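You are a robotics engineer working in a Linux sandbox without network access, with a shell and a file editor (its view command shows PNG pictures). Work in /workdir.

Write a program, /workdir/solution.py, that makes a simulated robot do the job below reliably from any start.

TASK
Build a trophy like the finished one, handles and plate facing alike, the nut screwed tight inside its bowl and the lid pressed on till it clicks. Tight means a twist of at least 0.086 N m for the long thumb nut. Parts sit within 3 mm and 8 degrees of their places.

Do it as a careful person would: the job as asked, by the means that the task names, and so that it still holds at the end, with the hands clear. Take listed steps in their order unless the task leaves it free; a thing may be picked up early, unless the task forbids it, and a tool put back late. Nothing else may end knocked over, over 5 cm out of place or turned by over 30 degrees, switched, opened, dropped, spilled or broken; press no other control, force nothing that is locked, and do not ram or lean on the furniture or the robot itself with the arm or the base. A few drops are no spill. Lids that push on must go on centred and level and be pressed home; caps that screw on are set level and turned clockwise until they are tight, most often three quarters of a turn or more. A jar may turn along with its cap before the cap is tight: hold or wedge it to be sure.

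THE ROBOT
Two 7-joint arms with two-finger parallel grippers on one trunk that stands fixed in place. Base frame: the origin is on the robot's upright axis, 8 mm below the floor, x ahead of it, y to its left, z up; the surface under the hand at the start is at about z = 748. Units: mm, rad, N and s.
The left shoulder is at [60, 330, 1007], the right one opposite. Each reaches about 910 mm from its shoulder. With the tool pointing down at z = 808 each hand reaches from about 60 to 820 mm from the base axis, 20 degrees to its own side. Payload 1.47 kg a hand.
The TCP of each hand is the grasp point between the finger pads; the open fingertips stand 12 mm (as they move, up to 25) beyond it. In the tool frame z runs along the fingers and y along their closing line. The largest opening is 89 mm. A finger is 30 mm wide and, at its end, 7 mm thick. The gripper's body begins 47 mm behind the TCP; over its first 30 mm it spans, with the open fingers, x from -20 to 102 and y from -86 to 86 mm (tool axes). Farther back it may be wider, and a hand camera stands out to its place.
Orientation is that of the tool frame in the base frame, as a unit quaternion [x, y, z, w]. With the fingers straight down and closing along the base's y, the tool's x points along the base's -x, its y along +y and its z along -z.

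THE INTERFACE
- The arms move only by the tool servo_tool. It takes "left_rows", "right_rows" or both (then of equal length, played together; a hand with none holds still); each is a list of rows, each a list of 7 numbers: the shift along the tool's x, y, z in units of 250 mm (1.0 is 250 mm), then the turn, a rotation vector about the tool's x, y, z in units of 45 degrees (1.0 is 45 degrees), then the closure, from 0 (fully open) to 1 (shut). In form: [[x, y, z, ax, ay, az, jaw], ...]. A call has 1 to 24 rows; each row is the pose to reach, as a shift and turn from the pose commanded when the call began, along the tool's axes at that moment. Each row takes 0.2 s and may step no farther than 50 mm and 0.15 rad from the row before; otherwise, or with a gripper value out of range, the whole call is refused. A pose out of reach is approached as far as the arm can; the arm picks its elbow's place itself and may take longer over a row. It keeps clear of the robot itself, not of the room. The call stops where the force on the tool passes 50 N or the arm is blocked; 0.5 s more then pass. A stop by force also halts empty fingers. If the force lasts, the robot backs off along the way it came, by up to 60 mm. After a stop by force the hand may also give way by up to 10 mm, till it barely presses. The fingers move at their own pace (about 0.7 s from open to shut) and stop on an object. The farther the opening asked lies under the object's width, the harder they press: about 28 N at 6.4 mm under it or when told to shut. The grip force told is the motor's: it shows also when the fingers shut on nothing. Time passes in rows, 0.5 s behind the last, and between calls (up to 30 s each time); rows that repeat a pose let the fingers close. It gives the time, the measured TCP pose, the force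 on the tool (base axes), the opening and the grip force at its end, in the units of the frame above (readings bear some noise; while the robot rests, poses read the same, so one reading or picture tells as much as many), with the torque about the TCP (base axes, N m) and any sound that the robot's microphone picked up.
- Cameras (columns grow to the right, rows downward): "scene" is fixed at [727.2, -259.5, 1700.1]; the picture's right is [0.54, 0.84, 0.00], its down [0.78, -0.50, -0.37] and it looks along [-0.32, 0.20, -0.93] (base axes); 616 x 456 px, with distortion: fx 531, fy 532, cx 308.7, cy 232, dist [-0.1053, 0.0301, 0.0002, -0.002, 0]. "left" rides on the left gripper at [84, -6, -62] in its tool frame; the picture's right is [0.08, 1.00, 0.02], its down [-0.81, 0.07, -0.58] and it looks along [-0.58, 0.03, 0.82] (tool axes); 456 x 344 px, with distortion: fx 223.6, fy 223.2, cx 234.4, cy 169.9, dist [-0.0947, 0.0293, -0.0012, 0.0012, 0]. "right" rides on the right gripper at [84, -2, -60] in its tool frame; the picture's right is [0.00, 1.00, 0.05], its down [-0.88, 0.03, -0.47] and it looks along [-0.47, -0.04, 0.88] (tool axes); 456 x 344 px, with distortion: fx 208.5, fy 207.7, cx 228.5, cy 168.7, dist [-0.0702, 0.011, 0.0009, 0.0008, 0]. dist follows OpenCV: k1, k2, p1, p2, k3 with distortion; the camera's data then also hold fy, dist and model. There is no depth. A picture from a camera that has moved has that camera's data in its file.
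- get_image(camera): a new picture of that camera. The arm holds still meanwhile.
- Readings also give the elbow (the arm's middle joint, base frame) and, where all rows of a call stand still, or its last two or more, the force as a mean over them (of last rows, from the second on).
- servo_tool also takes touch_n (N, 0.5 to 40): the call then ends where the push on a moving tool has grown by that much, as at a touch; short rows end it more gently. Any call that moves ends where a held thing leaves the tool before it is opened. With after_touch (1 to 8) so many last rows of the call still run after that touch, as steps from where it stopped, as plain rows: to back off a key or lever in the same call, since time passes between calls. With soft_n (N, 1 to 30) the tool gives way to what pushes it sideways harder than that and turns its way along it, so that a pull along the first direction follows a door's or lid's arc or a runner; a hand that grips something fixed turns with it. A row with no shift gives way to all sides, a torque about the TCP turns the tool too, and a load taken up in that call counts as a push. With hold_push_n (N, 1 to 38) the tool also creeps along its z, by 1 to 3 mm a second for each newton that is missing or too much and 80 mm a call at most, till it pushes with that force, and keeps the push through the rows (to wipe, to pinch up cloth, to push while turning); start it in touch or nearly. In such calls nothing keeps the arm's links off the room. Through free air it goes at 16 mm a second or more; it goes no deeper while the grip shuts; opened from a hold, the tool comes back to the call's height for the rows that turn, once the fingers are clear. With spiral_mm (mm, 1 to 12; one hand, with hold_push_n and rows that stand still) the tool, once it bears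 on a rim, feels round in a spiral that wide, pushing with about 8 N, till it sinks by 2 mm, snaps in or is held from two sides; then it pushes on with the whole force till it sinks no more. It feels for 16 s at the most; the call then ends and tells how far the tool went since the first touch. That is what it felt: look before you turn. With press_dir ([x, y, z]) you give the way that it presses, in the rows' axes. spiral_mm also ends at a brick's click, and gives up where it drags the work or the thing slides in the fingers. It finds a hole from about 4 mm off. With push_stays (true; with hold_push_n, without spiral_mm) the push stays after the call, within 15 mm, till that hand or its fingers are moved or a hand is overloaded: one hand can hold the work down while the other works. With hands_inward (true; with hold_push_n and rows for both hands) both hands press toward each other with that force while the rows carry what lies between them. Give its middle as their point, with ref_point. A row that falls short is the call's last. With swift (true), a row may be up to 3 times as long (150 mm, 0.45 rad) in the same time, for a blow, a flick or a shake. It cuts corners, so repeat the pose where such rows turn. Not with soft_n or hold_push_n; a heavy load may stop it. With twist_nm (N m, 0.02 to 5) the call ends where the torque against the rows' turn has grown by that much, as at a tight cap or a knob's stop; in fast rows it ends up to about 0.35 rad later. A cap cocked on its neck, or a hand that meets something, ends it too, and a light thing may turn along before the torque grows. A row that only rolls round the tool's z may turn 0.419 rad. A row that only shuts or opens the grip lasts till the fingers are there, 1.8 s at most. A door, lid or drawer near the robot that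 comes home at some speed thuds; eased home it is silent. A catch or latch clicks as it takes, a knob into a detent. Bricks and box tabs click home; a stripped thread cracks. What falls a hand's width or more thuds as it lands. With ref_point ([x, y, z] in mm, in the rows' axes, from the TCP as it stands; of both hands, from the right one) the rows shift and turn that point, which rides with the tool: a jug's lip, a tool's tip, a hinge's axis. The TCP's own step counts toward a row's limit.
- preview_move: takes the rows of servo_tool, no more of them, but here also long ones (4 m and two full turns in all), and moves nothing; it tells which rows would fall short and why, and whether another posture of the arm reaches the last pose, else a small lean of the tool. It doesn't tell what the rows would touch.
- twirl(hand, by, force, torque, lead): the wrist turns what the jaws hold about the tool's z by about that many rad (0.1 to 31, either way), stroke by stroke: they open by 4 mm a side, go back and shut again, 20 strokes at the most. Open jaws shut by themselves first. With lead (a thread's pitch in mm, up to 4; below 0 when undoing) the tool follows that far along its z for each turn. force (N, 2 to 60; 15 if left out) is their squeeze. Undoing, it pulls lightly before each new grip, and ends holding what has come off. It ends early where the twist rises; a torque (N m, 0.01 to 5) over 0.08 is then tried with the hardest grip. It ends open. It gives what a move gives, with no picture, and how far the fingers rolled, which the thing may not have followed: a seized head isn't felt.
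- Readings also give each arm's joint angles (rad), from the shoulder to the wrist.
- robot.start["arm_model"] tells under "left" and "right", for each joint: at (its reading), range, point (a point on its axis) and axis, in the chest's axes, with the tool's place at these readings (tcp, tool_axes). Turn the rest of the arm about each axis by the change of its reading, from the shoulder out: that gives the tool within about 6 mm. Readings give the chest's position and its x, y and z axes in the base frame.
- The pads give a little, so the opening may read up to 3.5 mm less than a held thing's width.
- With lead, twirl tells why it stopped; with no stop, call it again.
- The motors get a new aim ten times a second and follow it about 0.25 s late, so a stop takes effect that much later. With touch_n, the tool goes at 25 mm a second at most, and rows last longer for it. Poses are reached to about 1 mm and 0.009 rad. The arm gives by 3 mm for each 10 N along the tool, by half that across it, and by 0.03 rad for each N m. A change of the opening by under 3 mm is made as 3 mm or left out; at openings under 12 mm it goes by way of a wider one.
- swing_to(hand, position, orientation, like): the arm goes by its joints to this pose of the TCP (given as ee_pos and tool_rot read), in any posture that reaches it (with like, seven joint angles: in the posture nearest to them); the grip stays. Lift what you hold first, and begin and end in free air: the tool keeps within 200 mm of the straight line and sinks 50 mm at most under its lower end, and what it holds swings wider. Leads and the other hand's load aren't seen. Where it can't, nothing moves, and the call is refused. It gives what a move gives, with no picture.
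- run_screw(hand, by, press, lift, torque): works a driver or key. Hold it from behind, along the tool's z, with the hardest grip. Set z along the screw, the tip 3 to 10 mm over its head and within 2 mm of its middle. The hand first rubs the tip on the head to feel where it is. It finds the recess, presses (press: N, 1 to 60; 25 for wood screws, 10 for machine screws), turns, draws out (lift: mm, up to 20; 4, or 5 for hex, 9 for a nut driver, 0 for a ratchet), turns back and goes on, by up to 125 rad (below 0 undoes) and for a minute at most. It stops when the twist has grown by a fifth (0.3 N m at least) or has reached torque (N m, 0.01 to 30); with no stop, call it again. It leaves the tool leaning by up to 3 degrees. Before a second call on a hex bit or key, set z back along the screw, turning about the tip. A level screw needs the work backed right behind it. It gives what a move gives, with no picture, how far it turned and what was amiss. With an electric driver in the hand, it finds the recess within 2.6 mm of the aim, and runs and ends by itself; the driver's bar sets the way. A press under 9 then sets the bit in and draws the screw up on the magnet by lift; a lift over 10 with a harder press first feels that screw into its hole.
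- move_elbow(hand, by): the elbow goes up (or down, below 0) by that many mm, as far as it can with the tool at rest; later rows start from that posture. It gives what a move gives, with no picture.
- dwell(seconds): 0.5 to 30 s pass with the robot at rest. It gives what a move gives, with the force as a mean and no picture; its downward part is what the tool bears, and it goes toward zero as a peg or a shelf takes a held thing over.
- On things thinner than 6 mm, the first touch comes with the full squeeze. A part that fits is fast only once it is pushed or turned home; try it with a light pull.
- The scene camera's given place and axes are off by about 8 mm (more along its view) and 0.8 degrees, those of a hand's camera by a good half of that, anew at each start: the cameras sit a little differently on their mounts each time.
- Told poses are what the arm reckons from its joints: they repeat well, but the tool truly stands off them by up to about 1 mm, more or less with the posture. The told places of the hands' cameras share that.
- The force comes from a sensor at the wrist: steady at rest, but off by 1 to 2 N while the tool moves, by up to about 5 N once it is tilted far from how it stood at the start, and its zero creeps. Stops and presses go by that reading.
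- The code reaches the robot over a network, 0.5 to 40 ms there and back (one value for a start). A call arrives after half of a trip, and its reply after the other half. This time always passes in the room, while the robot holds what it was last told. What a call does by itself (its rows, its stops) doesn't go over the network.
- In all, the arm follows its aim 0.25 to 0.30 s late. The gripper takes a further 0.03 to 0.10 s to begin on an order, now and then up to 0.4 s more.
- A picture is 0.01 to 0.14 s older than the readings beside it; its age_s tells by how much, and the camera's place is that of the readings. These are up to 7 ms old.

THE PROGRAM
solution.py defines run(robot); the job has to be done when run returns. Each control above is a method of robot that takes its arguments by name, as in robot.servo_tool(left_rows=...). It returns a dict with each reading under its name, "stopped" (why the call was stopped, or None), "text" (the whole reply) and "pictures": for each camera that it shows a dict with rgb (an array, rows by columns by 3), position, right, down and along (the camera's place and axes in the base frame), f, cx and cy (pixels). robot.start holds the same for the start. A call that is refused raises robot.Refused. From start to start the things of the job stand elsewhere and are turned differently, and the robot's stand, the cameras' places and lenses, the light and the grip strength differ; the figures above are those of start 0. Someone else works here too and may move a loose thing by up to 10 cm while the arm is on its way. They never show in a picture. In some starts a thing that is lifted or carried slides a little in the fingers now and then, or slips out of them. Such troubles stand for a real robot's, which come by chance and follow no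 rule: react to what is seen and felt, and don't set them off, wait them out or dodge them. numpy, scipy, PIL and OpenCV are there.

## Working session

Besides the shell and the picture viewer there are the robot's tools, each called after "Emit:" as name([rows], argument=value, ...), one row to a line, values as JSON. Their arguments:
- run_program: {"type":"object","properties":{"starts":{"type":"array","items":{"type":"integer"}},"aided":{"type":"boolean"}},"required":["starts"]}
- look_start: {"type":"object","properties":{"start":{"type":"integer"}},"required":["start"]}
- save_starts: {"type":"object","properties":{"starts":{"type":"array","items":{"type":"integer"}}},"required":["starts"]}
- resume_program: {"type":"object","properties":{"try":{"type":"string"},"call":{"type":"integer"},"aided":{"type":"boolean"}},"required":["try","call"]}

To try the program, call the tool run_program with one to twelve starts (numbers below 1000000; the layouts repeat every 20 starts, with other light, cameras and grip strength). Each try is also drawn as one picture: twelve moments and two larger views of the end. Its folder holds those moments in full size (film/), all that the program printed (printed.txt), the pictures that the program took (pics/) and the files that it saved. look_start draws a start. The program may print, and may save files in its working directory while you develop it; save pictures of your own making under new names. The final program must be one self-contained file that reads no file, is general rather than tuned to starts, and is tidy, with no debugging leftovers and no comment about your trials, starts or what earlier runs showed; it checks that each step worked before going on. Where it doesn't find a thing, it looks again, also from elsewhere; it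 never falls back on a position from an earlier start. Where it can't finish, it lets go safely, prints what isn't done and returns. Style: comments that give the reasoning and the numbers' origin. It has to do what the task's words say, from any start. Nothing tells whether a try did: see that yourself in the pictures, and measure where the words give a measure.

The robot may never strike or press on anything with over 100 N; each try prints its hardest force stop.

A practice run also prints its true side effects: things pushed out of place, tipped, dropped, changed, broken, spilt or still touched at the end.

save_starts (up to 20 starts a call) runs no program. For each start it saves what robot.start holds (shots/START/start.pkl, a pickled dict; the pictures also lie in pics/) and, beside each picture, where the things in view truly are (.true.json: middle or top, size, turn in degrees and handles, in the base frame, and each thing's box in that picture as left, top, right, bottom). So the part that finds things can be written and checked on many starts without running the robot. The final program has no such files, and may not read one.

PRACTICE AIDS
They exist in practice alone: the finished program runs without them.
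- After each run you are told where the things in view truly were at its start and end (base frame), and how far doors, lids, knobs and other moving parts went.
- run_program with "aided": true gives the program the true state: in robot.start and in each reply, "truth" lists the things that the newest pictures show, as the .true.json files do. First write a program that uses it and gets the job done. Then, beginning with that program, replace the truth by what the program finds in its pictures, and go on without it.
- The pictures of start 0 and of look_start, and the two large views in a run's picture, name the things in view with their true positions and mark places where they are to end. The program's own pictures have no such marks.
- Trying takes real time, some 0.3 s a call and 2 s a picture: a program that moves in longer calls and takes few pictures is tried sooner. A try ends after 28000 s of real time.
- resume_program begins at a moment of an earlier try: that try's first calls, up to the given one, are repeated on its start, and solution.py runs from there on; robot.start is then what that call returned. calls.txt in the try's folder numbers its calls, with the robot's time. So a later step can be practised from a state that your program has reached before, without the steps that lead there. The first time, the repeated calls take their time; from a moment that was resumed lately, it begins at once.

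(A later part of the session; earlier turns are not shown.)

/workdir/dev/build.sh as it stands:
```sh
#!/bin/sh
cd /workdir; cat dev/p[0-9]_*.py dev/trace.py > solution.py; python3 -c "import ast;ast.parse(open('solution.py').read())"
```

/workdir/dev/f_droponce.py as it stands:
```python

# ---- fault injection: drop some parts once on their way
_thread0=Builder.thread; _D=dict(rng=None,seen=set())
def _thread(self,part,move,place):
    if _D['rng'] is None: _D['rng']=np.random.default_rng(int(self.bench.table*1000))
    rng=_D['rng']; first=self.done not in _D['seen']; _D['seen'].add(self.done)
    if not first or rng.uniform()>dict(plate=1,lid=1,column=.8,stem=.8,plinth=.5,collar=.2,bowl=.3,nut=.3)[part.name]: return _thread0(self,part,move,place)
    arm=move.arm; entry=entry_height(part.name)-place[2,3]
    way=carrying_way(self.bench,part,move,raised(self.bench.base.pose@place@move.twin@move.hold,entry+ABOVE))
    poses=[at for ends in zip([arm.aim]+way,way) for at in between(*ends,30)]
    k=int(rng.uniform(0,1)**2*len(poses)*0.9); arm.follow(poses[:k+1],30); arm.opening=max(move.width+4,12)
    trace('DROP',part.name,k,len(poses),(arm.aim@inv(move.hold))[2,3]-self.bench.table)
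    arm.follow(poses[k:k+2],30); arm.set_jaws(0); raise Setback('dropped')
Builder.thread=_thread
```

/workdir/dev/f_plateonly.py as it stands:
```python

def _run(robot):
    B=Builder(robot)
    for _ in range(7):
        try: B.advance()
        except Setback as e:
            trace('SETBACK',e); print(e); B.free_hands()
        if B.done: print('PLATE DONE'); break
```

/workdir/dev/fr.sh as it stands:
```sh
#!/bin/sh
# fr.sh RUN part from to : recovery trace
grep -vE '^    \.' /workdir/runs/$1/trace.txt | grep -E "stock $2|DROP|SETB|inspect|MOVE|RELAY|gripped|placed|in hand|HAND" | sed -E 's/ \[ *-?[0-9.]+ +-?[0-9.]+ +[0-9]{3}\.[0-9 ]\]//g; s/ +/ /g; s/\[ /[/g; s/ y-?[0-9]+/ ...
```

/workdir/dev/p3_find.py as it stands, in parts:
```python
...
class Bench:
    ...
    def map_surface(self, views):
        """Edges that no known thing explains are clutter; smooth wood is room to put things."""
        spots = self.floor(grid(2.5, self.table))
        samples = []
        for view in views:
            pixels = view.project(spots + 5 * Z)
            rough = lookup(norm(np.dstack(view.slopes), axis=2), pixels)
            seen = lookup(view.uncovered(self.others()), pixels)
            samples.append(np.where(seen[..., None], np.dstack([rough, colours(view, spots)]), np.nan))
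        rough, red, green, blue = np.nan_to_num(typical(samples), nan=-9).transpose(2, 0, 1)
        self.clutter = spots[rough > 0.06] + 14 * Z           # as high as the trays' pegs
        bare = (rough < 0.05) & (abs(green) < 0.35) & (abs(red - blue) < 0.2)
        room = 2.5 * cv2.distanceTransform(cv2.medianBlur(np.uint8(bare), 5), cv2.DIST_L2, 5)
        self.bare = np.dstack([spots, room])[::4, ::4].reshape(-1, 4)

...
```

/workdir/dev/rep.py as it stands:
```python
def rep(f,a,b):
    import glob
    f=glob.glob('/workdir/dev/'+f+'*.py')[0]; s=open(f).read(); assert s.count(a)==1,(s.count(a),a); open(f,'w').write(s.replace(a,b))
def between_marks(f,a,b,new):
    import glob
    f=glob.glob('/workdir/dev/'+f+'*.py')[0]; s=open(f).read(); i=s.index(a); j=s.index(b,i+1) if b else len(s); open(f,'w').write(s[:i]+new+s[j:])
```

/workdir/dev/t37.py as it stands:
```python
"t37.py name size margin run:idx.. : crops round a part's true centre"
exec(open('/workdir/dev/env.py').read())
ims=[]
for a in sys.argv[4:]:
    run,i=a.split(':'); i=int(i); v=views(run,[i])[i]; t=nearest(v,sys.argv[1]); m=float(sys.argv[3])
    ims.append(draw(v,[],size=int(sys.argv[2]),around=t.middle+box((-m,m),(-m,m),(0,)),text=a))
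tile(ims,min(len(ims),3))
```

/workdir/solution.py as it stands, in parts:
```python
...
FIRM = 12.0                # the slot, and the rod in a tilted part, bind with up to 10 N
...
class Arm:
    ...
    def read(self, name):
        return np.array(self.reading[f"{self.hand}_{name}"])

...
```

```bash
cd /workdir && export OMP_NUM_THREADS=1 OPENBLAS_NUM_THREADS=1 && cat dev/t16.py && sed -n 1,60p dev/env.py
```

```text
exec(open('/workdir/dev/env.py').read())
from multiprocessing import Pool
cv2.setNumThreads(1)
def one(run):
    _DEV['quiet']=True
    B=builder_of(run); b=B.bench
    G=b.floor(grid(1.25,b.table)); M=np.nan_to_num(typical([np.where(lookup(v.open,v.project(G))[...,None],lookup(v.rgb,v.project(G)).astype(np.float32),np.nan) for v in B.views]))
    im=np.uint8(M[:,:,::-1]).copy(); px=lambda p:(int((p[1]+750)/1.25),int((p[0]-200)/1.25))
    for p in b.clutter: cv2.circle(im,px(p),1,(0,255,0),-1)
    for t in b.parts+[b.base]+b.keep_out: cv2.polylines(im,[cv2.convexHull(np.int32([px(p) for p in t.corners]))],True,(255,255,0))
    return im[50:450,100:1100]
tile(Pool(2).map(one,sys.argv[1:]),1)
import sys,pickle,time,glob,os,json
_d='/workdir/dev/'
for _f in sorted(glob.glob(_d+'p[0-9]_*.py'))+[_d+'trace.py']: exec(compile(open(_f).read(),_f,'exec'))
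np.set_printoptions(suppress=True,precision=2,linewidth=200)
class FakeArm: pass
NAMES={'marble trophy base':'base','trophy plate':'plate','trophy plinth':'plinth','trophy collar':'collar','trophy column':'column','trophy stem':'stem','trophy bowl':'bowl','long thumb nut':'nut','star lid':'lid','finished trophy':'finished trophy','red trophy parts tray':'tray','blue trophy parts tray':'tray'}
def truth_thing(t):
    n=NAMES[t['name']]; T=pose(t['centre'])@turn(Z*rad(t['yaw']))
    if t['tilt']>45: T=T@turn(Y*np.pi/2)
    return Thing(n,T@pose(-SHAPES[n].middle))
def load(run):
    S=pickle.load(open(run+'/shots.pkl','rb')); arms={}; truth={}
    for s in S:
        for t in s.get('truth') or []:
            if t['name'] in NAMES: truth.setdefault((t['name'],round(t['centre'][1]/50) if 'collar' in t['name'] else 0),truth_thing(t))
        h=s['cam']
        if h=='scene': continue
        if h not in arms:
            a=arms[h]=FakeArm(); a.name=h; a.told_mount=inv(s['T'][h])@told_pose(s['pic']); a.mount=a.told_mount.copy()
        s['v']=View(s['pic'],arms[h],s['width'][h])
    return S,arms,list(truth.values())
def tile(ims,cols,name='/workdir/view/s.png'):
    h=max(i.shape[0] for i in ims); w=max(i.shape[1] for i in ims)
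    ims=[cv2.copyMakeBorder(i,0,h-i.shape[0],0,w-i.shape[1],0) for i in ims]
    while len(ims)%cols: ims.append(ims[0]*0)
    cv2.imwrite(name,np.vstack([np.hstack(ims[i:i+cols]) for i in range(0,len(ims),cols)]))
def draw(v,things,size=None,around=None,sc=2,mask=None,text='',gamma=1):
    im=v.rgb[:,:,::-1].copy(); o=np.zeros(2); out=(int(im.shape[1]*sc),int(im.shape[0]*sc))
    if around is not None:
        p=v.project(around); c=(p.min(0)+p.max(0))/2; r=(p.max(0)-p.min(0)).max()/2+6; sc=size/2/r; o=c-r; out=(size,size)
    im=cv2.warpAffine(im,np.array([[sc,0,-o[0]*sc],[0,sc,-o[1]*sc]]),out,flags=cv2.INTER_CUBIC)
    im=(255*(im/255.)**gamma).astype(np.uint8)
    for t in things:
        for p in v.outline(t.looks,t.pose,[x for x in things if x is not t],mask)[1]:
            cv2.circle(im,tuple(np.int32((p-o)*sc*8)),8,(0,255,0),-1,cv2.LINE_AA,3)
    cv2.putText(im,text,(3,14),0,.5,(255,255,0),1)
    return im
def true_cal(S,arms,truth,names=('base','plinth','column','collar','bowl','plate'),verbose=False):
    "mounts from the true places"
    T=[t for t in truth if t.name in names]
    for h,a in arms.items():
        V=[s['v'] for s in S if s['cam']==h and s['tag']=='cal']
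        if not V: continue
        for reach in (6,5,4,3,2,2,1.5):
            A=[];B=[]
            for v in V:
                for t in T:
                    p,g,o,l=evidence(v,t.shape,t.pose,reach); A.append(-twist_terms(p,g,v.camera)); B.append(o)
            A=np.vstack(A);B=np.concatenate(B); x=np.linalg.solve(A.T@A+np.diag(1/np.square([4]*3+[.01]*3)),A.T@B)
            a.mount=a.mount@pose(x[:3])@turn(x[3:])
        D=inv(a.told_mount)@a.mount
        if verbose: print(h,D[:3,3],np.degrees(turn_of(D)))
def finger_views():
    V=[]
    for p,t,m in pickle.load(open('/workdir/dev/fingers.pkl','rb')):
        a=FakeArm(); a.told_mount,a.mount=t,m; v=View(p,a,88.8); v.tool=np.eye(4); V.append(v)
    return V
def load_cal(r,like=None):
    S,arms,truth=load(r); D=pickle.load(open('/workdir/dev/true_mounts.pkl','rb'))[like or r]
    for h,a in arms.items(): a.mount=a.told_mount@D[h]
```

```bash
cd /workdir && export OMP_NUM_THREADS=1 OPENBLAS_NUM_THREADS=1 && cat > /tmp/e.py <<'EOF'
import sys; sys.path.insert(0,'/workdir/dev')
from rep import *
rep('p3','''        self.clutter = spots[rough > 0.06] + 14 * Z           # as high as the trays' pegs
''','''        cluttered = cv2.medianBlur(np.uint8(rough > 0.06), 3) > 0
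        self.clutter = spots[cluttered] + 14 * Z              # as high as the trays' pegs
''')
EOF
python3 /tmp/e.py; python3 dev/t16.py 026_start57 026_start29
```

```text
multiprocessing.pool.RemoteTraceback: 
"""
Traceback (most recent call last):
  File "/workdir/dev/t16.py", line 9, in one
    for p in b.clutter: cv2.circle(im,px(p),1,(0,255,0),-1)
             ^^^^^^^^^
AttributeError: 'Bench' object has no attribute 'clutter'
"""

The above exception was the direct cause of the following exception:

Traceback (most recent call last):
  File "/workdir/dev/t16.py", line 12, in <module>
    tile(Pool(2).map(one,sys.argv[1:]),1)
         ~~~~~~~~~~~^^^^^^^^^^^^^^^^^^
AttributeError: 'Bench' object has no attribute 'clutter'
```

View /workdir/view/s.png

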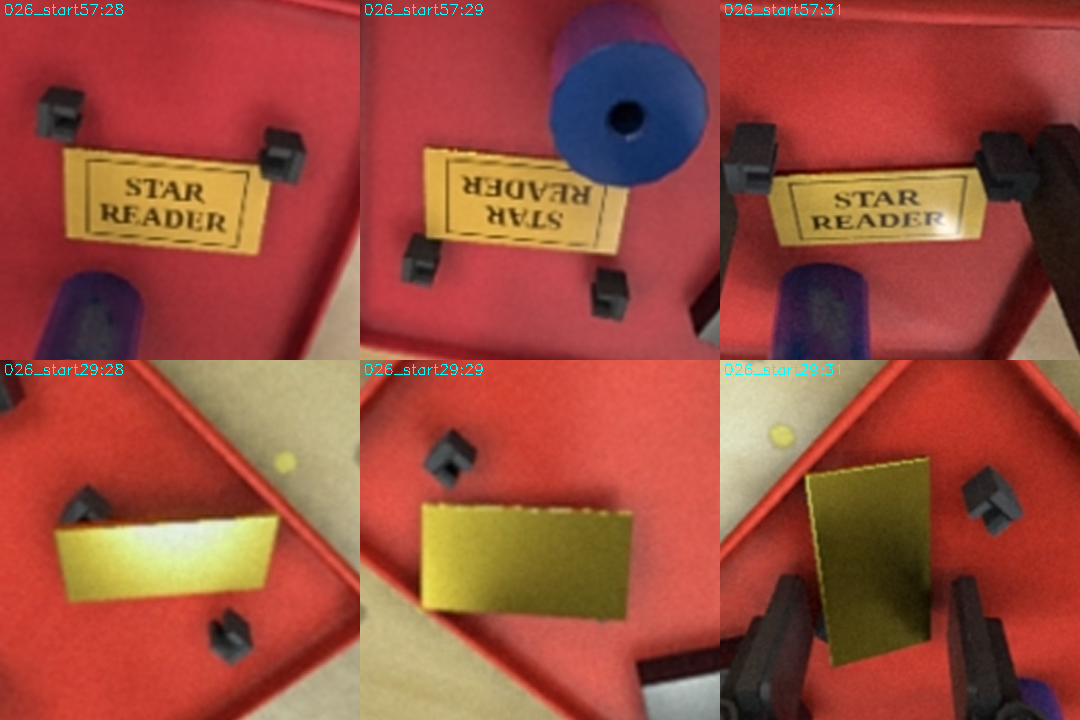

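```bash
cd /workdir && export OMP_NUM_THREADS=1 OPENBLAS_NUM_THREADS=1 && sed -i 's/B=builder_of(run); b=B.bench/B=builder_of(run); b=B.bench; b.map_surface(B.views)/' dev/t16.py && python3 dev/t16.py 026_start57 026_start29
```

```text
(no output)
```

View /workdir/view/s.png

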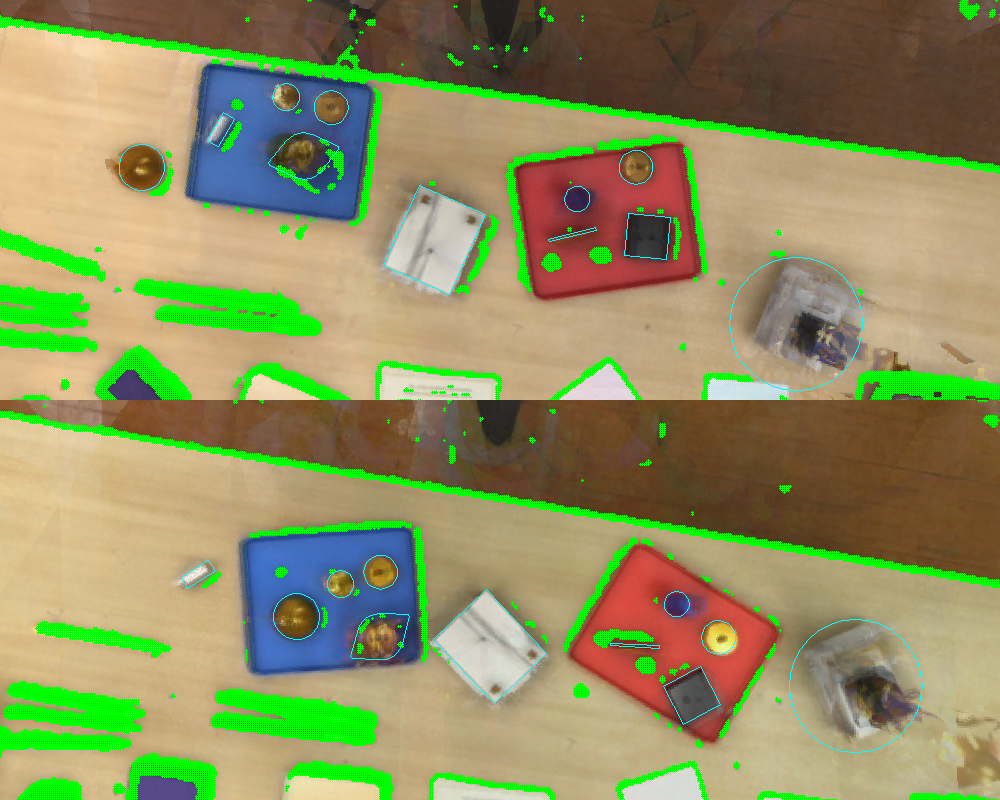

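```bash
cd /workdir
sh dev/build.sh && cat dev/f_droponce.py dev/f_plateonly.py >> solution.py && python3 -c "import ast;ast.parse(open('solution.py').read())"
```

```text
(no output)
```

Emit:
run_program(starts=[57,29,3,86,82,65], aided=true)

```text
start 57: the program ran to its end; ended at 593 s after 223 calls; force stops 0; side effects: none; picture: runs/027_start57/film.png
truly, at the start (base frame, mm): marble trophy base middle [563.0, -82.0, 817.0], turned -114.0 degrees; trophy plate middle [556.0, 91.0, 763.0], turned -76.0 degrees; trophy plinth middle [558.0, 184.0, 754.0], turned -5.0 degrees; trophy collar middle [472.0, 171.0, 751.0], turned 75.0 degrees; trophy column middle [512.0, 97.0, 768.0], turned -180.0 degrees; trophy collar middle [397.0, -211.0, 751.0], turned -109.0 degrees; trophy stem middle [384.0, -267.0, 759.0], turned 85.0 degrees; trophy bowl middle [457.0, -246.0, 765.0], turned -77.0 degrees; long thumb nut middle [425.0, -348.0, 755.0], turned 148.0 degrees; star lid middle [471.0, -447.0, 773.0], turned -153.0 degrees; blue trophy parts tray middle [441.0, -273.0, 750.0], turned -98.0 degrees; red trophy parts tray middle [538.0, 133.0, 752.0], turned -82.0 degrees; paint brush middle [634.0, -355.0, 748.0], turned 81.0 degrees; paint brush middle [663.0, -327.0, 748.0], turned 84.0 degrees
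truly, at the end (base frame, mm): marble trophy base middle [563.0, -82.0, 817.0], turned -114.0 degrees; trophy plate middle [563.0, 13.0, 753.0], turned 86.0 degrees; trophy plinth middle [558.0, 184.0, 754.0], turned -5.0 degrees; trophy collar middle [472.0, 171.0, 751.0], turned 75.0 degrees; trophy column middle [512.0, 97.0, 768.0], turned -180.0 degrees; trophy collar middle [397.0, -211.0, 751.0], turned -109.0 degrees; trophy stem middle [384.0, -267.0, 759.0], turned 85.0 degrees; trophy bowl middle [457.0, -246.0, 765.0], turned -77.0 degrees; long thumb nut middle [425.0, -348.0, 755.0], turned 148.0 degrees; star lid middle [471.0, -447.0, 773.0], turned -153.0 degrees; red trophy parts tray middle [538.0, 133.0, 752.0], turned -82.0 degrees; award card middle [781.0, -82.0, 745.0], turned -95.0 degrees; award card middle [781.0, -82.0, 744.0], turned -97.0 degrees; award card middle [781.0, -82.0, 743.0], turned -99.0 degrees; greeting card middle [799.0, 138.0, 743.0], turned -54.0 degrees; blue trophy parts tray middle [441.0, -273.0, 750.0], turned -98.0 degrees
dropped
the plate can't be gripped where it is
the hand met something on its way to the plate
the plate can't be gripped where it is
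the hand met something on its way to the plate
the plate can't be gripped where it is
the plate can't be gripped where it is
clock 593 real 1107 pics 78

start 29: the program ran to its end; ended at 555 s after 233 calls; force stops 1, the hardest at 50 N; side effects: none; picture: runs/027_start29/film.png
truly, at the start (base frame, mm): marble trophy base middle [569.0, -12.0, 808.0], turned 134.0 degrees; trophy plate middle [569.0, 169.0, 754.0], turned 87.0 degrees; trophy plinth middle [631.0, 241.0, 745.0], turned 118.0 degrees; trophy collar middle [558.0, 274.0, 742.0], turned 71.0 degrees; trophy column middle [517.0, 221.0, 759.0], turned -132.0 degrees; trophy collar middle [476.0, -148.0, 742.0], turned 87.0 degrees; trophy stem middle [491.0, -198.0, 750.0], turned 51.0 degrees; trophy bowl middle [557.0, -150.0, 756.0], turned 127.0 degrees; long thumb nut middle [479.0, -377.0, 742.0], turned 122.0 degrees; star lid middle [532.0, -253.0, 768.0], turned 85.0 degrees; blue trophy parts tray middle [511.0, -209.0, 741.0], turned -86.0 degrees; paint brush middle [647.0, -254.0, 739.0], turned 80.0 degrees; paint brush middle [672.0, -258.0, 739.0], turned 83.0 degrees; red trophy parts tray middle [563.0, 216.0, 743.0], turned -121.0 degrees; blunt pencil middle [558.0, -494.0, 738.0], turned 81.0 degrees; blunt pencil middle [638.0, -526.0, 738.0], turned 79.0 degrees
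truly, at the end (base frame, mm): marble trophy base middle [569.0, -12.0, 808.0], turned 134.0 degrees; trophy plate middle [461.0, 50.0, 750.0], turned 180.0 degrees; trophy plinth middle [631.0, 241.0, 745.0], turned 118.0 degrees; trophy collar middle [558.0, 274.0, 742.0], turned 71.0 degrees; trophy column middle [517.0, 221.0, 759.0], turned -132.0 degrees; trophy collar middle [476.0, -148.0, 742.0], turned 87.0 degrees; trophy stem middle [491.0, -198.0, 750.0], turned 51.0 degrees; trophy bowl middle [557.0, -150.0, 756.0], turned 127.0 degrees; long thumb nut middle [479.0, -377.0, 742.0], turned 122.0 degrees; star lid middle [532.0, -253.0, 768.0], turned 85.0 degrees; red trophy parts tray middle [564.0, 216.0, 743.0], turned -121.0 degrees; blue trophy parts tray middle [511.0, -209.0, 741.0], turned -86.0 degrees; award card middle [795.0, -16.0, 736.0], turned -96.0 degrees; award card middle [795.0, -16.0, 735.0], turned -98.0 degrees; award card middle [795.0, -16.0, 734.0], turned -100.0 degrees; paint brush middle [647.0, -254.0, 739.0], turned 80.0 degrees
truly, parts that move: sharpener crank turns from 0 (shut) to 360 (open) degrees: -0 at the start, -0 to -0 on the way, -0 at the end; shavings drawer slides from 0 (shut) to 60 (open) mm: 0 at the start, 0 to 0 on the way, 0 at the end
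dropped
the hand met something on its way to the plate
the hand met something on its way to the plate
stopped in row 1 (left hand): the force on the tool passed its limit at 50 N (the readings are from after the stop); the commanded pose is now the measured one
the hand met something on its way to the plate
clock 555 real 994 pics 61

start 3: the program ran to its end; ended at 238 s after 107 calls; force stops 0; side effects: none; picture: runs/027_start3/film.png
truly, at the start (base frame, mm): marble trophy base middle [489.0, -22.0, 810.0], turned 56.0 degrees; trophy plate middle [561.0, 132.0, 756.0], turned -178.0 degrees; trophy plinth middle [585.0, 246.0, 747.0], turned -167.0 degrees; trophy collar middle [515.0, 227.0, 744.0], turned -12.0 degrees; trophy column middle [503.0, 161.0, 761.0], turned -114.0 degrees; trophy collar middle [489.0, -156.0, 744.0], turned 25.0 degrees; trophy stem middle [466.0, -250.0, 752.0], turned -5.0 degrees; trophy bowl middle [560.0, -184.0, 758.0], turned 128.0 degrees; long thumb nut middle [522.0, -390.0, 744.0], turned 167.0 degrees; star lid middle [533.0, -318.0, 770.0], turned -102.0 degrees; blue trophy parts tray middle [517.0, -241.0, 743.0], turned -102.0 degrees; red trophy parts tray middle [539.0, 188.0, 745.0], turned -100.0 degrees; paint brush middle [639.0, -262.0, 741.0], turned 85.0 degrees; paint brush middle [664.0, -264.0, 741.0], turned 88.0 degrees; finished trophy middle [638.0, 430.0, 845.0], turned -106.0 degrees
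truly, at the end (base frame, mm): marble trophy base middle [490.0, -22.0, 810.0], turned 56.0 degrees; trophy plate middle [524.0, -46.0, 782.0], turned 56.0 degrees; trophy plinth middle [585.0, 246.0, 747.0], turned -167.0 degrees; trophy collar middle [515.0, 227.0, 744.0], turned -12.0 degrees; trophy column middle [503.0, 161.0, 761.0], turned -114.0 degrees; trophy collar middle [489.0, -156.0, 744.0], turned 25.0 degrees; trophy stem middle [466.0, -250.0, 752.0], turned -5.0 degrees; trophy bowl middle [560.0, -184.0, 758.0], turned 128.0 degrees; long thumb nut middle [522.0, -390.0, 744.0], turned 167.0 degrees; star lid middle [533.0, -318.0, 770.0], turned -102.0 degrees; blue trophy parts tray middle [517.0, -241.0, 743.0], turned -102.0 degrees; paint brush middle [639.0, -262.0, 741.0], turned 85.0 degrees; award card middle [766.0, -12.0, 738.0], turned -91.0 degrees; award card middle [766.0, -12.0, 737.0], turned -93.0 degrees; award card middle [766.0, -12.0, 736.0], turned -95.0 degrees; paint brush middle [664.0, -264.0, 741.0], turned 88.0 degrees
truly, parts that move: shavings drawer slides from 0 (shut) to 60 (open) mm: 0 at the start, 0 to 0 on the way, 0 at the end
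dropped
PLATE DONE
clock 238 real 667 pics 34

start 86: the program ran to its end; ended at 605 s after 234 calls; force stops 0; side effects: trophy plate on the floor; picture: runs/027_start86/film.png
truly, at the start (base frame, mm): marble trophy base middle [611.0, -125.0, 812.0], turned -150.0 degrees; trophy plate middle [556.0, 59.0, 757.0], turned 159.0 degrees; trophy plinth middle [599.0, 108.0, 748.0], turned -28.0 degrees; trophy collar middle [514.0, 143.0, 745.0], turned -129.0 degrees; trophy column middle [507.0, 91.0, 762.0], turned 36.0 degrees; trophy collar middle [422.0, -284.0, 745.0], turned 26.0 degrees; trophy stem middle [442.0, -351.0, 753.0], turned -51.0 degrees; trophy bowl middle [514.0, -259.0, 759.0], turned -148.0 degrees; long thumb nut middle [458.0, -393.0, 761.0], turned -168.0 degrees; star lid middle [528.0, -354.0, 772.0], turned 118.0 degrees; red trophy parts tray middle [548.0, 102.0, 746.0], turned -113.0 degrees; blue trophy parts tray middle [478.0, -322.0, 744.0], turned -84.0 degrees; paint brush middle [607.0, -361.0, 743.0], turned 97.0 degrees; paint brush middle [654.0, -373.0, 743.0], turned 82.0 degrees; finished trophy middle [690.0, 268.0, 846.0], turned -149.0 degrees; wooden door plaque middle [766.0, -343.0, 743.0], turned 99.0 degrees
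truly, at the end (base frame, mm): marble trophy base middle [611.0, -125.0, 812.0], turned -150.0 degrees; trophy plinth middle [599.0, 108.0, 748.0], turned -28.0 degrees; trophy collar middle [514.0, 143.0, 745.0], turned -129.0 degrees; trophy column middle [507.0, 91.0, 762.0], turned 36.0 degrees; trophy collar middle [422.0, -284.0, 745.0], turned 26.0 degrees; trophy stem middle [442.0, -351.0, 753.0], turned -51.0 degrees; trophy bowl middle [514.0, -259.0, 759.0], turned -148.0 degrees; long thumb nut middle [458.0, -393.0, 761.0], turned -168.0 degrees; star lid middle [528.0, -354.0, 772.0], turned 118.0 degrees; award card middle [783.0, -133.0, 739.0], turned -97.0 degrees; award card middle [783.0, -133.0, 739.0], turned -99.0 degrees; award card middle [783.0, -133.0, 738.0], turned -101.0 degrees; seal press ram middle [1039.0, -245.0, 891.0], slid to 0.0 (shut 0.0, open 60.0); wooden door plaque middle [766.0, -343.0, 743.0], turned 99.0 degrees; red paint pot middle [875.0, -356.0, 760.0], turned 83.0 degrees; seal press die middle [1039.0, -245.0, 817.0], slid to -0.0 (shut 0.0, open 24.0)
truly, parts that move: glue gun stand switch turns from -12 (shut) to 12 (open) degrees: -12 at the start, -12 to -12 on the way, -12 at the end; seal press lever turns from 0 (shut) to 34 (open) degrees: -0 at the start, -0 to -0 on the way, -0 at the end; seal press ram slides from 0 (shut) to 60 (open) mm: 0 at the start, 0 to 0 on the way, 0 at the end; seal press die slides from 0 (shut) to 24 (open) mm: -0 at the start, -0 to -0 on the way, -0 at the end
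dropped
the hand met something on its way to the plate
the plate can't be gripped where it is
the hand met something on its way to the plate
the plate isn't where it was
stopped in row 14 (left hand): the held thing left the tool; the commanded pose is now the measured one
the plate can't be gripped where it is
clock 605 real 1117 pics 81

start 82: the program ran to its end; ended at 234 s after 105 calls; force stops 0; side effects: none; picture: runs/027_start82/film.png
truly, at the start (base frame, mm): marble trophy base middle [471.0, 63.0, 822.0], turned -14.0 degrees; trophy plate middle [550.0, -146.0, 768.0], turned 159.0 degrees; trophy plinth middle [520.0, -60.0, 759.0], turned 112.0 degrees; trophy collar middle [433.0, -104.0, 756.0], turned 148.0 degrees; trophy column middle [478.0, -148.0, 773.0], turned -103.0 degrees; trophy collar middle [328.0, 308.0, 756.0], turned -75.0 degrees; trophy stem middle [343.0, 235.0, 764.0], turned -14.0 degrees; trophy bowl middle [414.0, 288.0, 770.0], turned 147.0 degrees; long thumb nut middle [379.0, 194.0, 760.0], turned 56.0 degrees; star lid middle [539.0, -295.0, 778.0], turned 101.0 degrees; blue trophy parts tray middle [390.0, 258.0, 755.0], turned -81.0 degrees; finished trophy middle [443.0, 509.0, 856.0], turned -93.0 degrees; red trophy parts tray middle [499.0, -127.0, 757.0], turned -74.0 degrees; greeting card middle [651.0, 431.0, 749.0], turned -57.0 degrees; award card middle [712.0, 152.0, 750.0], turned -75.0 degrees; award card middle [712.0, 152.0, 749.0], turned -77.0 degrees
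truly, at the end (base frame, mm): marble trophy base middle [471.0, 63.0, 822.0], turned -14.0 degrees; trophy plate middle [462.0, 23.0, 794.0], turned -14.0 degrees; trophy plinth middle [520.0, -60.0, 759.0], turned 112.0 degrees; trophy collar middle [433.0, -104.0, 756.0], turned 148.0 degrees; trophy collar middle [328.0, 308.0, 756.0], turned -75.0 degrees; trophy stem middle [343.0, 235.0, 764.0], turned -14.0 degrees; trophy bowl middle [414.0, 288.0, 770.0], turned 147.0 degrees; long thumb nut middle [379.0, 194.0, 760.0], turned 56.0 degrees; star lid middle [539.0, -295.0, 778.0], turned 101.0 degrees; red trophy parts tray middle [499.0, -127.0, 757.0], turned -74.0 degrees; paint brush middle [632.0, -88.0, 753.0], turned 119.0 degrees; blue trophy parts tray middle [390.0, 258.0, 755.0], turned -81.0 degrees; paint brush middle [698.0, -136.0, 753.0], turned 110.0 degrees; award card middle [712.0, 152.0, 750.0], turned -75.0 degrees; award card middle [712.0, 152.0, 749.0], turned -77.0 degrees; award card middle [712.0, 152.0, 748.0], turned -79.0 degrees
truly, parts that move: glue gun stand switch turns from -12 (shut) to 12 (open) degrees: -12 at the start, -12 to -12 on the way, -12 at the end
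dropped
PLATE DONE
clock 234 real 521 pics 34

start 65: the program ran to its end; ended at 227 s after 105 calls; force stops 0; side effects: none; picture: runs/027_start65/film.png
truly, at the start (base frame, mm): marble trophy base middle [513.0, 73.0, 811.0], turned 11.0 degrees; trophy plate middle [482.0, -158.0, 757.0], turned -53.0 degrees; trophy plinth middle [463.0, -77.0, 748.0], turned -80.0 degrees; trophy collar middle [380.0, -102.0, 745.0], turned 22.0 degrees; trophy column middle [396.0, -152.0, 762.0], turned 7.0 degrees; trophy collar middle [449.0, 353.0, 745.0], turned -71.0 degrees; trophy stem middle [452.0, 261.0, 753.0], turned -172.0 degrees; trophy bowl middle [503.0, 315.0, 759.0], turned 118.0 degrees; long thumb nut middle [436.0, -279.0, 745.0], turned -177.0 degrees; star lid middle [508.0, -304.0, 767.0], turned 159.0 degrees; blue trophy parts tray middle [480.0, 280.0, 744.0], turned -97.0 degrees; red trophy parts tray middle [442.0, -122.0, 746.0], turned -82.0 degrees; paint brush middle [579.0, -219.0, 742.0], turned 99.0 degrees; paint brush middle [630.0, -179.0, 742.0], turned 86.0 degrees; blunt pencil middle [548.0, -464.0, 740.0], turned 58.0 degrees
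truly, at the end (base frame, mm): marble trophy base middle [513.0, 73.0, 811.0], turned 11.0 degrees; trophy plate middle [521.0, 32.0, 783.0], turned 11.0 degrees; trophy plinth middle [463.0, -77.0, 748.0], turned -80.0 degrees; trophy collar middle [380.0, -102.0, 745.0], turned 22.0 degrees; trophy column middle [396.0, -152.0, 762.0], turned 7.0 degrees; trophy collar middle [449.0, 353.0, 745.0], turned -71.0 degrees; trophy stem middle [452.0, 261.0, 753.0], turned -172.0 degrees; trophy bowl middle [503.0, 315.0, 759.0], turned 118.0 degrees; long thumb nut middle [436.0, -279.0, 745.0], turned -177.0 degrees; star lid middle [508.0, -304.0, 767.0], turned 159.0 degrees; red trophy parts tray middle [442.0, -122.0, 746.0], turned -82.0 degrees; award card middle [741.0, 70.0, 739.0], turned -93.0 degrees; award card middle [741.0, 70.0, 738.0], turned -95.0 degrees; award card middle [741.0, 70.0, 737.0], turned -97.0 degrees; paint brush middle [630.0, -179.0, 742.0], turned 86.0 degrees; blue trophy parts tray middle [480.0, 280.0, 744.0], turned -97.0 degrees
truly, parts that move: glue gun stand switch turns from -12 (shut) to 12 (open) degrees: -12 at the start, -12 to -12 on the way, -12 at the end; sharpener crank turns from 0 (shut) to 360 (open) degrees: -0 at the start, -0 to -0 on the way, -0 at the end; shavings drawer slides from 0 (shut) to 60 (open) mm: 0 at the start, 0 to 0 on the way, 0 at the end
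dropped
PLATE DONE
clock 227 real 619 pics 34
```

```bash
cd /workdir; for s in 57 29 86; do echo == $s; sh dev/fr.sh 027_start$s plate 5 40; done
```

```text
== 57
108 #15 DROP plate 11 18 106.00
110 #15 SETBACK dropped
152 #27 stock plate <plate 0.58 t83 E[-0.8 -0.8 3.4] t93 dy138>
199 #29 inspect [56. -4. 54. 7.2] <plate 0.58 t83 E[-1.8 0.5 3.4] t93 dy136>
199 #29 SETBACK the plate can't be gripped where it is
243 #41 stock plate <plate 0.74 t87 E[-0.4 0.3 0.6] t93 dy102>
293 #43 inspect [56. -2.6 54. 8.8] <plate 0.74 t87 E[-0.3 0.6 0.6] t93 dy103>
293 #43 RELAY left
327 #44 SETBACK the hand met something on its way to the plate
348 #46 inspect [56. -2.6 54. 8.5] <plate 0.71 t87 E[-0.4 0.6 0.6] t93 dy103>
348 #46 SETBACK the plate can't be gripped where it is
398 #58 stock plate <plate 0.69 t86 E[-0.4 0.1 0.3] t93 dy109>
448 #60 inspect [56. -2.2 54. 10.6] <plate 0.69 t86 E[-0.2 0.5 0.3] t93 dy109>
448 #60 HAND OVER left -0.14 1.00 -1.00
465 #61 SETBACK the hand met something on its way to the plate
486 #63 inspect [56. -3. 54. 5.4] <plate 0.72 t86 E[-0.6 0.7 0.3] t93 dy109>
486 #63 SETBACK the plate can't be gripped where it is
537 #75 stock plate <plate 0.62 t84 E[-0.1 -0.5 -0.9] t93 dy115>
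584 #77 inspect [56. -0. 54. 6.7] <plate 0.62 t84 E[-0.7 0.1 -0.9] t93 dy114>
584 #77 SETBACK the plate can't be gripped where it is
== 29
111 #15 DROP plate 0 17 81.00
113 #15 SETBACK dropped
156 #27 stock plate <plate 0.85 t90 E[0.7 -0.4 0.8] t90 dy-79>
204 #29 inspect [54. 34.3 56. 77. ] <plate 0.85 t90 E[0.1 0.3 0.8] t90 dy76>
204 #29 HAND OVER left 6.00 1.00 -1.00
219 #30 SETBACK the hand met something on its way to the plate
236 #32 inspect [80. 56. 36.6 54. ] <plate 0.78 t90 E[-0.1 0.2 0.8] t90 dy22>
236 #32 HAND OVER left -0.63 1.00 -1.00
253 #33 SETBACK the hand met something on its way to the plate
269 #35 inspect [79.1 56. 34.5 54. ] <plate 0.80 t90 E[-0.2 0.1 0.8] t90 dy-84>
269 #35 RELAY left
297 #37 SETBACK stopped in row 1 (left hand): the force on the tool passed its limit at 50 N (the readings are from after the stop
316 #39 inspect [75.3 56. 35.8 54. ] <plate 0.75 t90 E[0.2 -0. 0.7] t90 dy-128>
316 #39 RELAY left
343 #40 SETBACK the hand met something on its way to the plate
362 #42 inspect [77.8 56. 35.9 54. ] <plate 0.83 t90 E[0.4 -0.1 0.7] t90 dy-144>
362 #42 RELAY left
390 #44 gripped 31.90 27.7
450 #56 stock plate <plate 0.68 t90 E[1.2 -0.2 0.8] t90 dy-48>
496 #58 inspect [56. 79.8 54. 37.9] <plate 0.68 t90 E[0.5 -0.5 0.8] t90 dy175>
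496 #58 HAND OVER left 9.60 1.00 1.00
509 #60 gripped 62.00 27.8
532 #60 gripped 2.90 24.7
== 86
109 #15 DROP plate 0 17 81.00
111 #15 SETBACK dropped
152 #27 stock plate <plate 0.71 t61 E[-0.4 -0.6 -0.7] t62 dy-0>
199 #29 inspect [55.9 28.5 54.1 32.4] <plate 0.71 t61 E[-0.8 -0.4 -0.7] t62 dy-0>
199 #29 RELAY left
229 #30 SETBACK the hand met something on its way to the plate
244 #32 inspect [56. 32.7 54. 8.9] <plate 0.67 t61 E[0.1 0.1 -0.7] t63 dy0>
244 #32 SETBACK the plate can't be gripped where it is
292 #44 stock plate <plate 0.69 t61 E[0.6 -0.1 -0.7] t63 dy0>
337 #46 inspect [56. 35.4 54. 21. ] <plate 0.69 t61 E[-0.2 -0. -0.7] t63 dy1>
337 #46 RELAY left
370 #47 SETBACK the hand met something on its way to the plate
385 #49 inspect [56. 9.8 54. 22.7] <plate 0.71 t61 E[-1. -1.4 6.3] t90 dy0>
385 #49 RELAY left
396 #50 SETBACK the plate isn't where it was
439 #62 stock plate <plate 0.73 t90 E[0.1 -1.6 -1.2] t90 dy-38>
486 #64 inspect [56. 22.5 54. 2.8] <plate 0.73 t90 E[0.1 -0.7 -1.2] t90 dy28>
486 #64 HAND OVER left 0.88 1.00 1.00
501 #66 gripped 62.10 26.9
512 #66 SETBACK stopped in row 14 (left hand): the held thing left the tool; the commanded pose is now the measured one
553 #78 stock plate <plate 0.45 t90 E[242.6 334.2 738.8] t90 dy149>
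600 #80 inspect [54.4 4.2 55.6 11.5] <plate 0.45 t90 E[242.1 335.6 738.8] t90 dy-106>
600 #80 SETBACK the plate can't be gripped where it is
```

```bash
cd /workdir && export OMP_NUM_THREADS=1 OPENBLAS_NUM_THREADS=1 && python3 dev/t37.py plate 300 40 027_start57:42 027_start57:43 027_start57:44 027_start57:61 027_start29:28 027_start29:30 027_start29:33 027_start29:37 027_start86:28 027_start86:30 027_start86:64 027_start86:66; for s in "57 327" "57 465" "29 219" "29 253" "29 297" "29 343" "86 229" "86 370" "86 512"; do set -- $s; grep -B2 -E "^$2 .*SETB" runs/027_start$1/trace.txt | head -2 | sed -E 's/ q\[[^]]*\]//; s/ +/ /g' | cut -c1-100; done
```

```text
 . 325.7 l [562.7 14. 781. ] e[ 0.2 0.5 11.5] r1 F[-0.1 0.1 0.5] w40.4 ['touch_n'] ['stopped in row 
 . 326.6 l [562.8 14. 781. ] e[ 0.3 0.5 11.5] r1 F[-0.6 0.1 0.5] w40.4 ['touch_n'] ['stopped in row 
 . 463.9 l [583. 12.4 771.9] e[ 0.4 -0. 5.5] r4 F[0. 0.7 0.5] w68.0 ['touch_n'] ['stopped in row 18 
 . 465.0 l [583.1 12.2 771.9] e[ 0.5 -0.2 5.5] r3 F[-0.1 0.7 0.8] w68.0 ['touch_n'] ['stopped in row
 . 218.4 l [558.9 169.6 769.1] e[-0.3 -0.2 9.6] r2 F[-0.5 0.7 1.2] w76.8 ['touch_n'] ['stopped in ro
 . 219.4 l [559. 169.4 769.1] e[-0.2 -0.4 9.6] r2 F[-0.4 0.6 1.2] w76.8 ['touch_n'] ['stopped in row
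 . 251.5 l [559.5 169.9 771.5] e[ 0.6 0.2 12. ] r5 F[-0.3 0.7 0.9] w68.0 ['touch_n'] ['stopped in ro
 . 252.6 l [559.5 169.7 771.6] e[ 0.6 -0. 12.1] r5 F[0.1 0.5 0.4] w68.0 ['touch_n'] ['stopped in row
296 #37 confirm <plate 0.74 [551.8 169.4 739.8] y-5 t90 E[-0.2 -0.6 0.8] t90 dy-92> 0.75
 . 297.4 l [551.3 170.2 765.8] e[-0.4 0.1 2.4] r2 F[ 0.2 0.4 -0.3] w0.0 ['stops so far: 1, the harde
 . 342.3 l [555.9 169.8 775. ] e[ 0.7 -0.2 11.6] r3 F[-0.9 0.4 1.8] w47.5 ['touch_n'] ['stops so far
 . 343.4 l [556.2 169.8 774.6] e[ 1. -0.2 11.2] r5 F[-0.5 0.4 2.6] w47.5 ['touch_n'] ['stops so far:
 . 228.4 l [573.7 52.8 779.7] e[ 0.4 -0.3 14.1] r5 F[-0.4 -0.1 0.7] w36.5 ['touch_n'] ['stopped in r
 . 229.4 l [573.9 52.7 779.7] e[ 0.6 -0.4 14.1] r5 F[-0.3 -0.2 0.8] w36.5 ['touch_n'] ['stopped in r
 . 369.0 l [553.9 66.8 779.6] e[ 0. 0. 14.] r3 F[-0.4 -0.5 1.1] w36.0 ['touch_n'] ['stopped in row 1
 . 369.9 l [554. 66.8 779.6] e[ 0.1 0. 14. ] r3 F[-0.2 -0.7 0.8] w36.0 ['touch_n'] ['stopped in row 
 . 508.9 l [ 490.6 65.7 1050.6] e[-0.4 0. 0.6] r4 F[ 0. -0.3 0.8] w62.1 
 . 512.3 l [ 431.4 7.2 1050.2] e[-9.1 11. 0.2] r743 F[0.1 0. 0.6] w0.0 ['heard: thud, thud, thud', '
```

View /workdir/view/s.png

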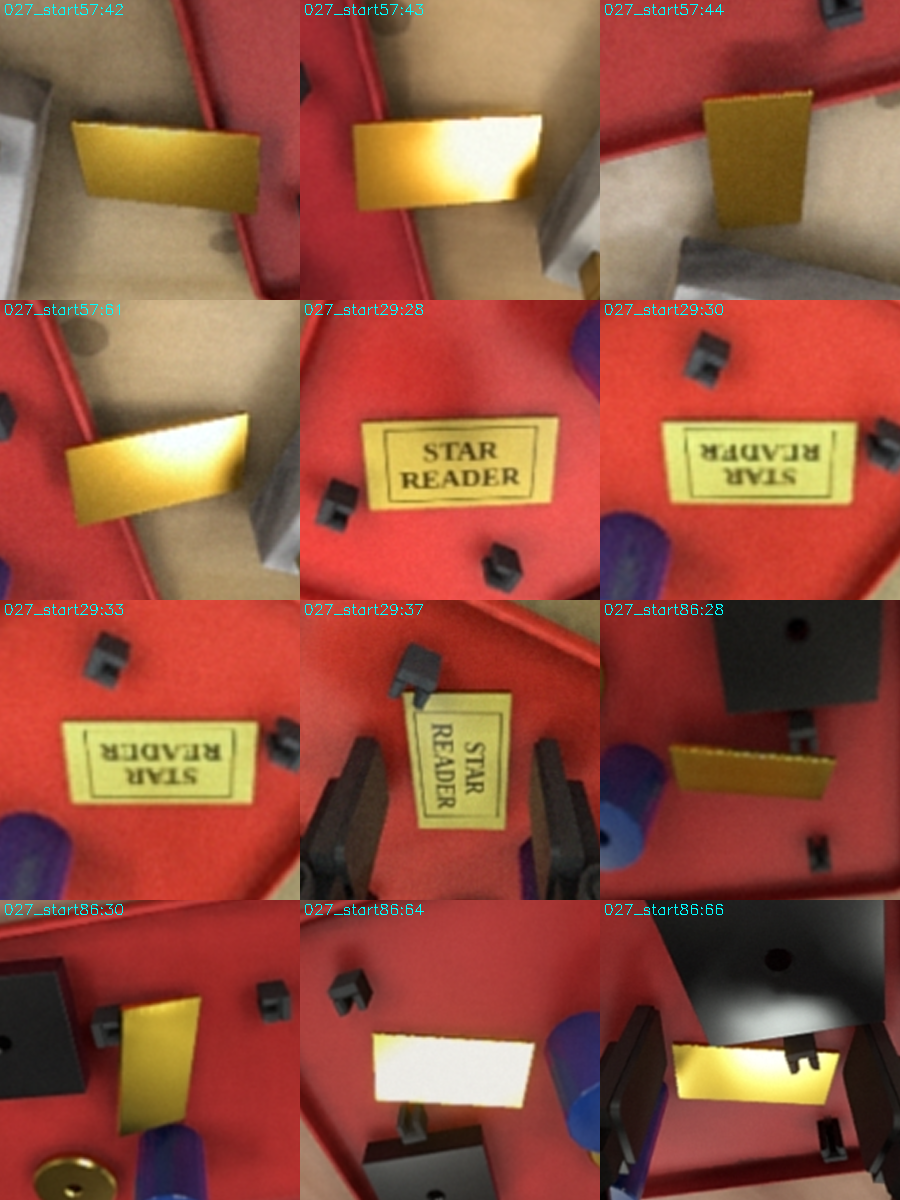

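```bash
cd /workdir && export OMP_NUM_THREADS=1 OPENBLAS_NUM_THREADS=1 && grep -A3 -E "^296 #37 confirm" runs/027_start29/trace.txt | cut -c1-330; grep -B3 -E "^296 #37 confirm" runs/027_start29/trace.txt | cut -c1-130; sed -n 60,120p dev/env.py
```

```text
296 #37 confirm <plate 0.74 [551.8 169.4 739.8] y-5 t90 E[-0.2 -0.6  0.8] t90 dy-92> 0.75
    . 297.4 l [551.3 170.2 765.8] e[-0.4  0.1  2.4] r2 F[ 0.2  0.4 -0.3] w0.0 q[ 0.3  0.5  0.   2.1 -0.   0.6 -1.3]  ['stops so far: 1, the hardest at 50 N', 'stopped in row 1 (left hand): the force on the tool passed its limit at 50 N (the readings are from after the ']
297 #37 SETBACK stopped in row 1 (left hand): the force on the tool passed its limit at 50 N (the readings are from after the stop); the commanded pose is now the measured one
    . 299.8 l [ 550.8  169.8 1048.6] e[-0.5 -0.4 -1.4] r0 F[ 0.3  0.1 -0.6] w0.0 q[ 0.3  0.1  0.1  1.7 -0.   1.4 -1.3]  ['stops so far: 1, the hardest at 50 N']
290 #36 confirm <plate 0.89 [551.7 170.1 739.8] y-3 t90 E[-0.3  0.1  0.8] t90 dy-90> 0.89
    . 291.9 l [552.3 170.3 834.2] e[0.6 0.2 0.8] r2 F[ 0.   0.2 -0.2] w48.0 q[ 0.3  0.3  0.   2.  -0.   0.8 -1.3]  
    . 296.1 l [552.4 170.2 763.5] e[0.7 0.1 0.1] r2 F[ 0.1  0.  -0.1] w48.0 q[ 0.3  0.5  0.   2.1 -0.   0.6 -1.3] ['touch_n'] 
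296 #37 confirm <plate 0.74 [551.8 169.4 739.8] y-5 t90 E[-0.2 -0.6  0.8] t90 dy-92> 0.75
    for h,a in arms.items(): a.mount=a.told_mount@D[h]
    return S,arms,truth
def views(run,idx=None):
    S=pickle.load(open(f'/workdir/runs/{run}/views.pkl','rb')); V={}
    for i in (range(len(S)) if idx is None else idx):
        s=S[i]; a=FakeArm(); a.hand=s['cam']; l=[x for x in S if x['cam']==s['cam']][-1]; a.told_mount,a.mount,a.wood=s['told'],(s if i>11 else l)['mount'],l['wood']
        v=V[i]=View(dict(s['pic'],rgb=cv2.imdecode(s['pic']['rgb'],1)),a,s['width']); v.raw=s['truth']; v.truth=[truth_thing(t) for t in s['truth'] if t['name'] in NAMES]
    return V
def nearest(v,name): return min([t for t in v.truth if t.name==name],key=lambda t:norm(t.middle-v.tool[:3,3]),default=None)
import re
def marks(run,tag): return [(int(m[1]),m[2]) for m in re.finditer(r'#(\d+) '+tag+r' <(\w+)',open(f'/workdir/runs/{run}/trace.txt').read())]
def builder_of(run,first=0,cache=True):
    "a Builder with the bench from a run's first survey"
    k=int(run.split('start')[1])%20
    class R: start=pickle.load(open(f'/workdir/shots/{k}/start.pkl','rb'))
    B=Builder(R); S=pickle.load(open(f'/workdir/runs/{run}/views.pkl','rb'))[first:first+12]; F=[];V=[]
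    _DEV['truth']=[t for s in S for t in s['truth']]
    for a in B.arms:
        P=[dict(s['pic'],rgb=cv2.imdecode(s['pic']['rgb'],1)) for s in S if s['cam']==a.hand]
        a.told_mount=a.mount=[s for s in S if s['cam']==a.hand][0]['told']
        V+=[View(p,a,OPEN) for p in P]; F.append(View(dict(P[0],rgb=np.uint8(np.mean([p['rgb'] for p in P],0))),a,OPEN))
    B.bench=Bench(F,V); B.views=V
    return B
def true_builder(k):
    sys.path.insert(0,'/workdir/dev'); from layouts import layout
    class R: start=pickle.load(open(f'/workdir/shots/{k}/start.pkl','rb'))
    B=Builder(R); T=[truth_thing(t) for t in layout(k) if t['name'] in NAMES]
    b=B.bench=Bench.__new__(Bench); b.base=[t for t in T if t.name=='base'][0]; b.table=b.base.pose[2,3]
    b.trays=[t for t in T if t.name=='tray']; b.keep_out=[Thing('keep-out',pose([*t.middle[:2],b.table])) for t in T if 'fini' in t.name]
    b.parts=[t for t in T if t.name in DISTINCT]; b.settle(b.trays+b.parts); b.clutter=np.zeros((0,3)); b.felt=[]
    return B
```

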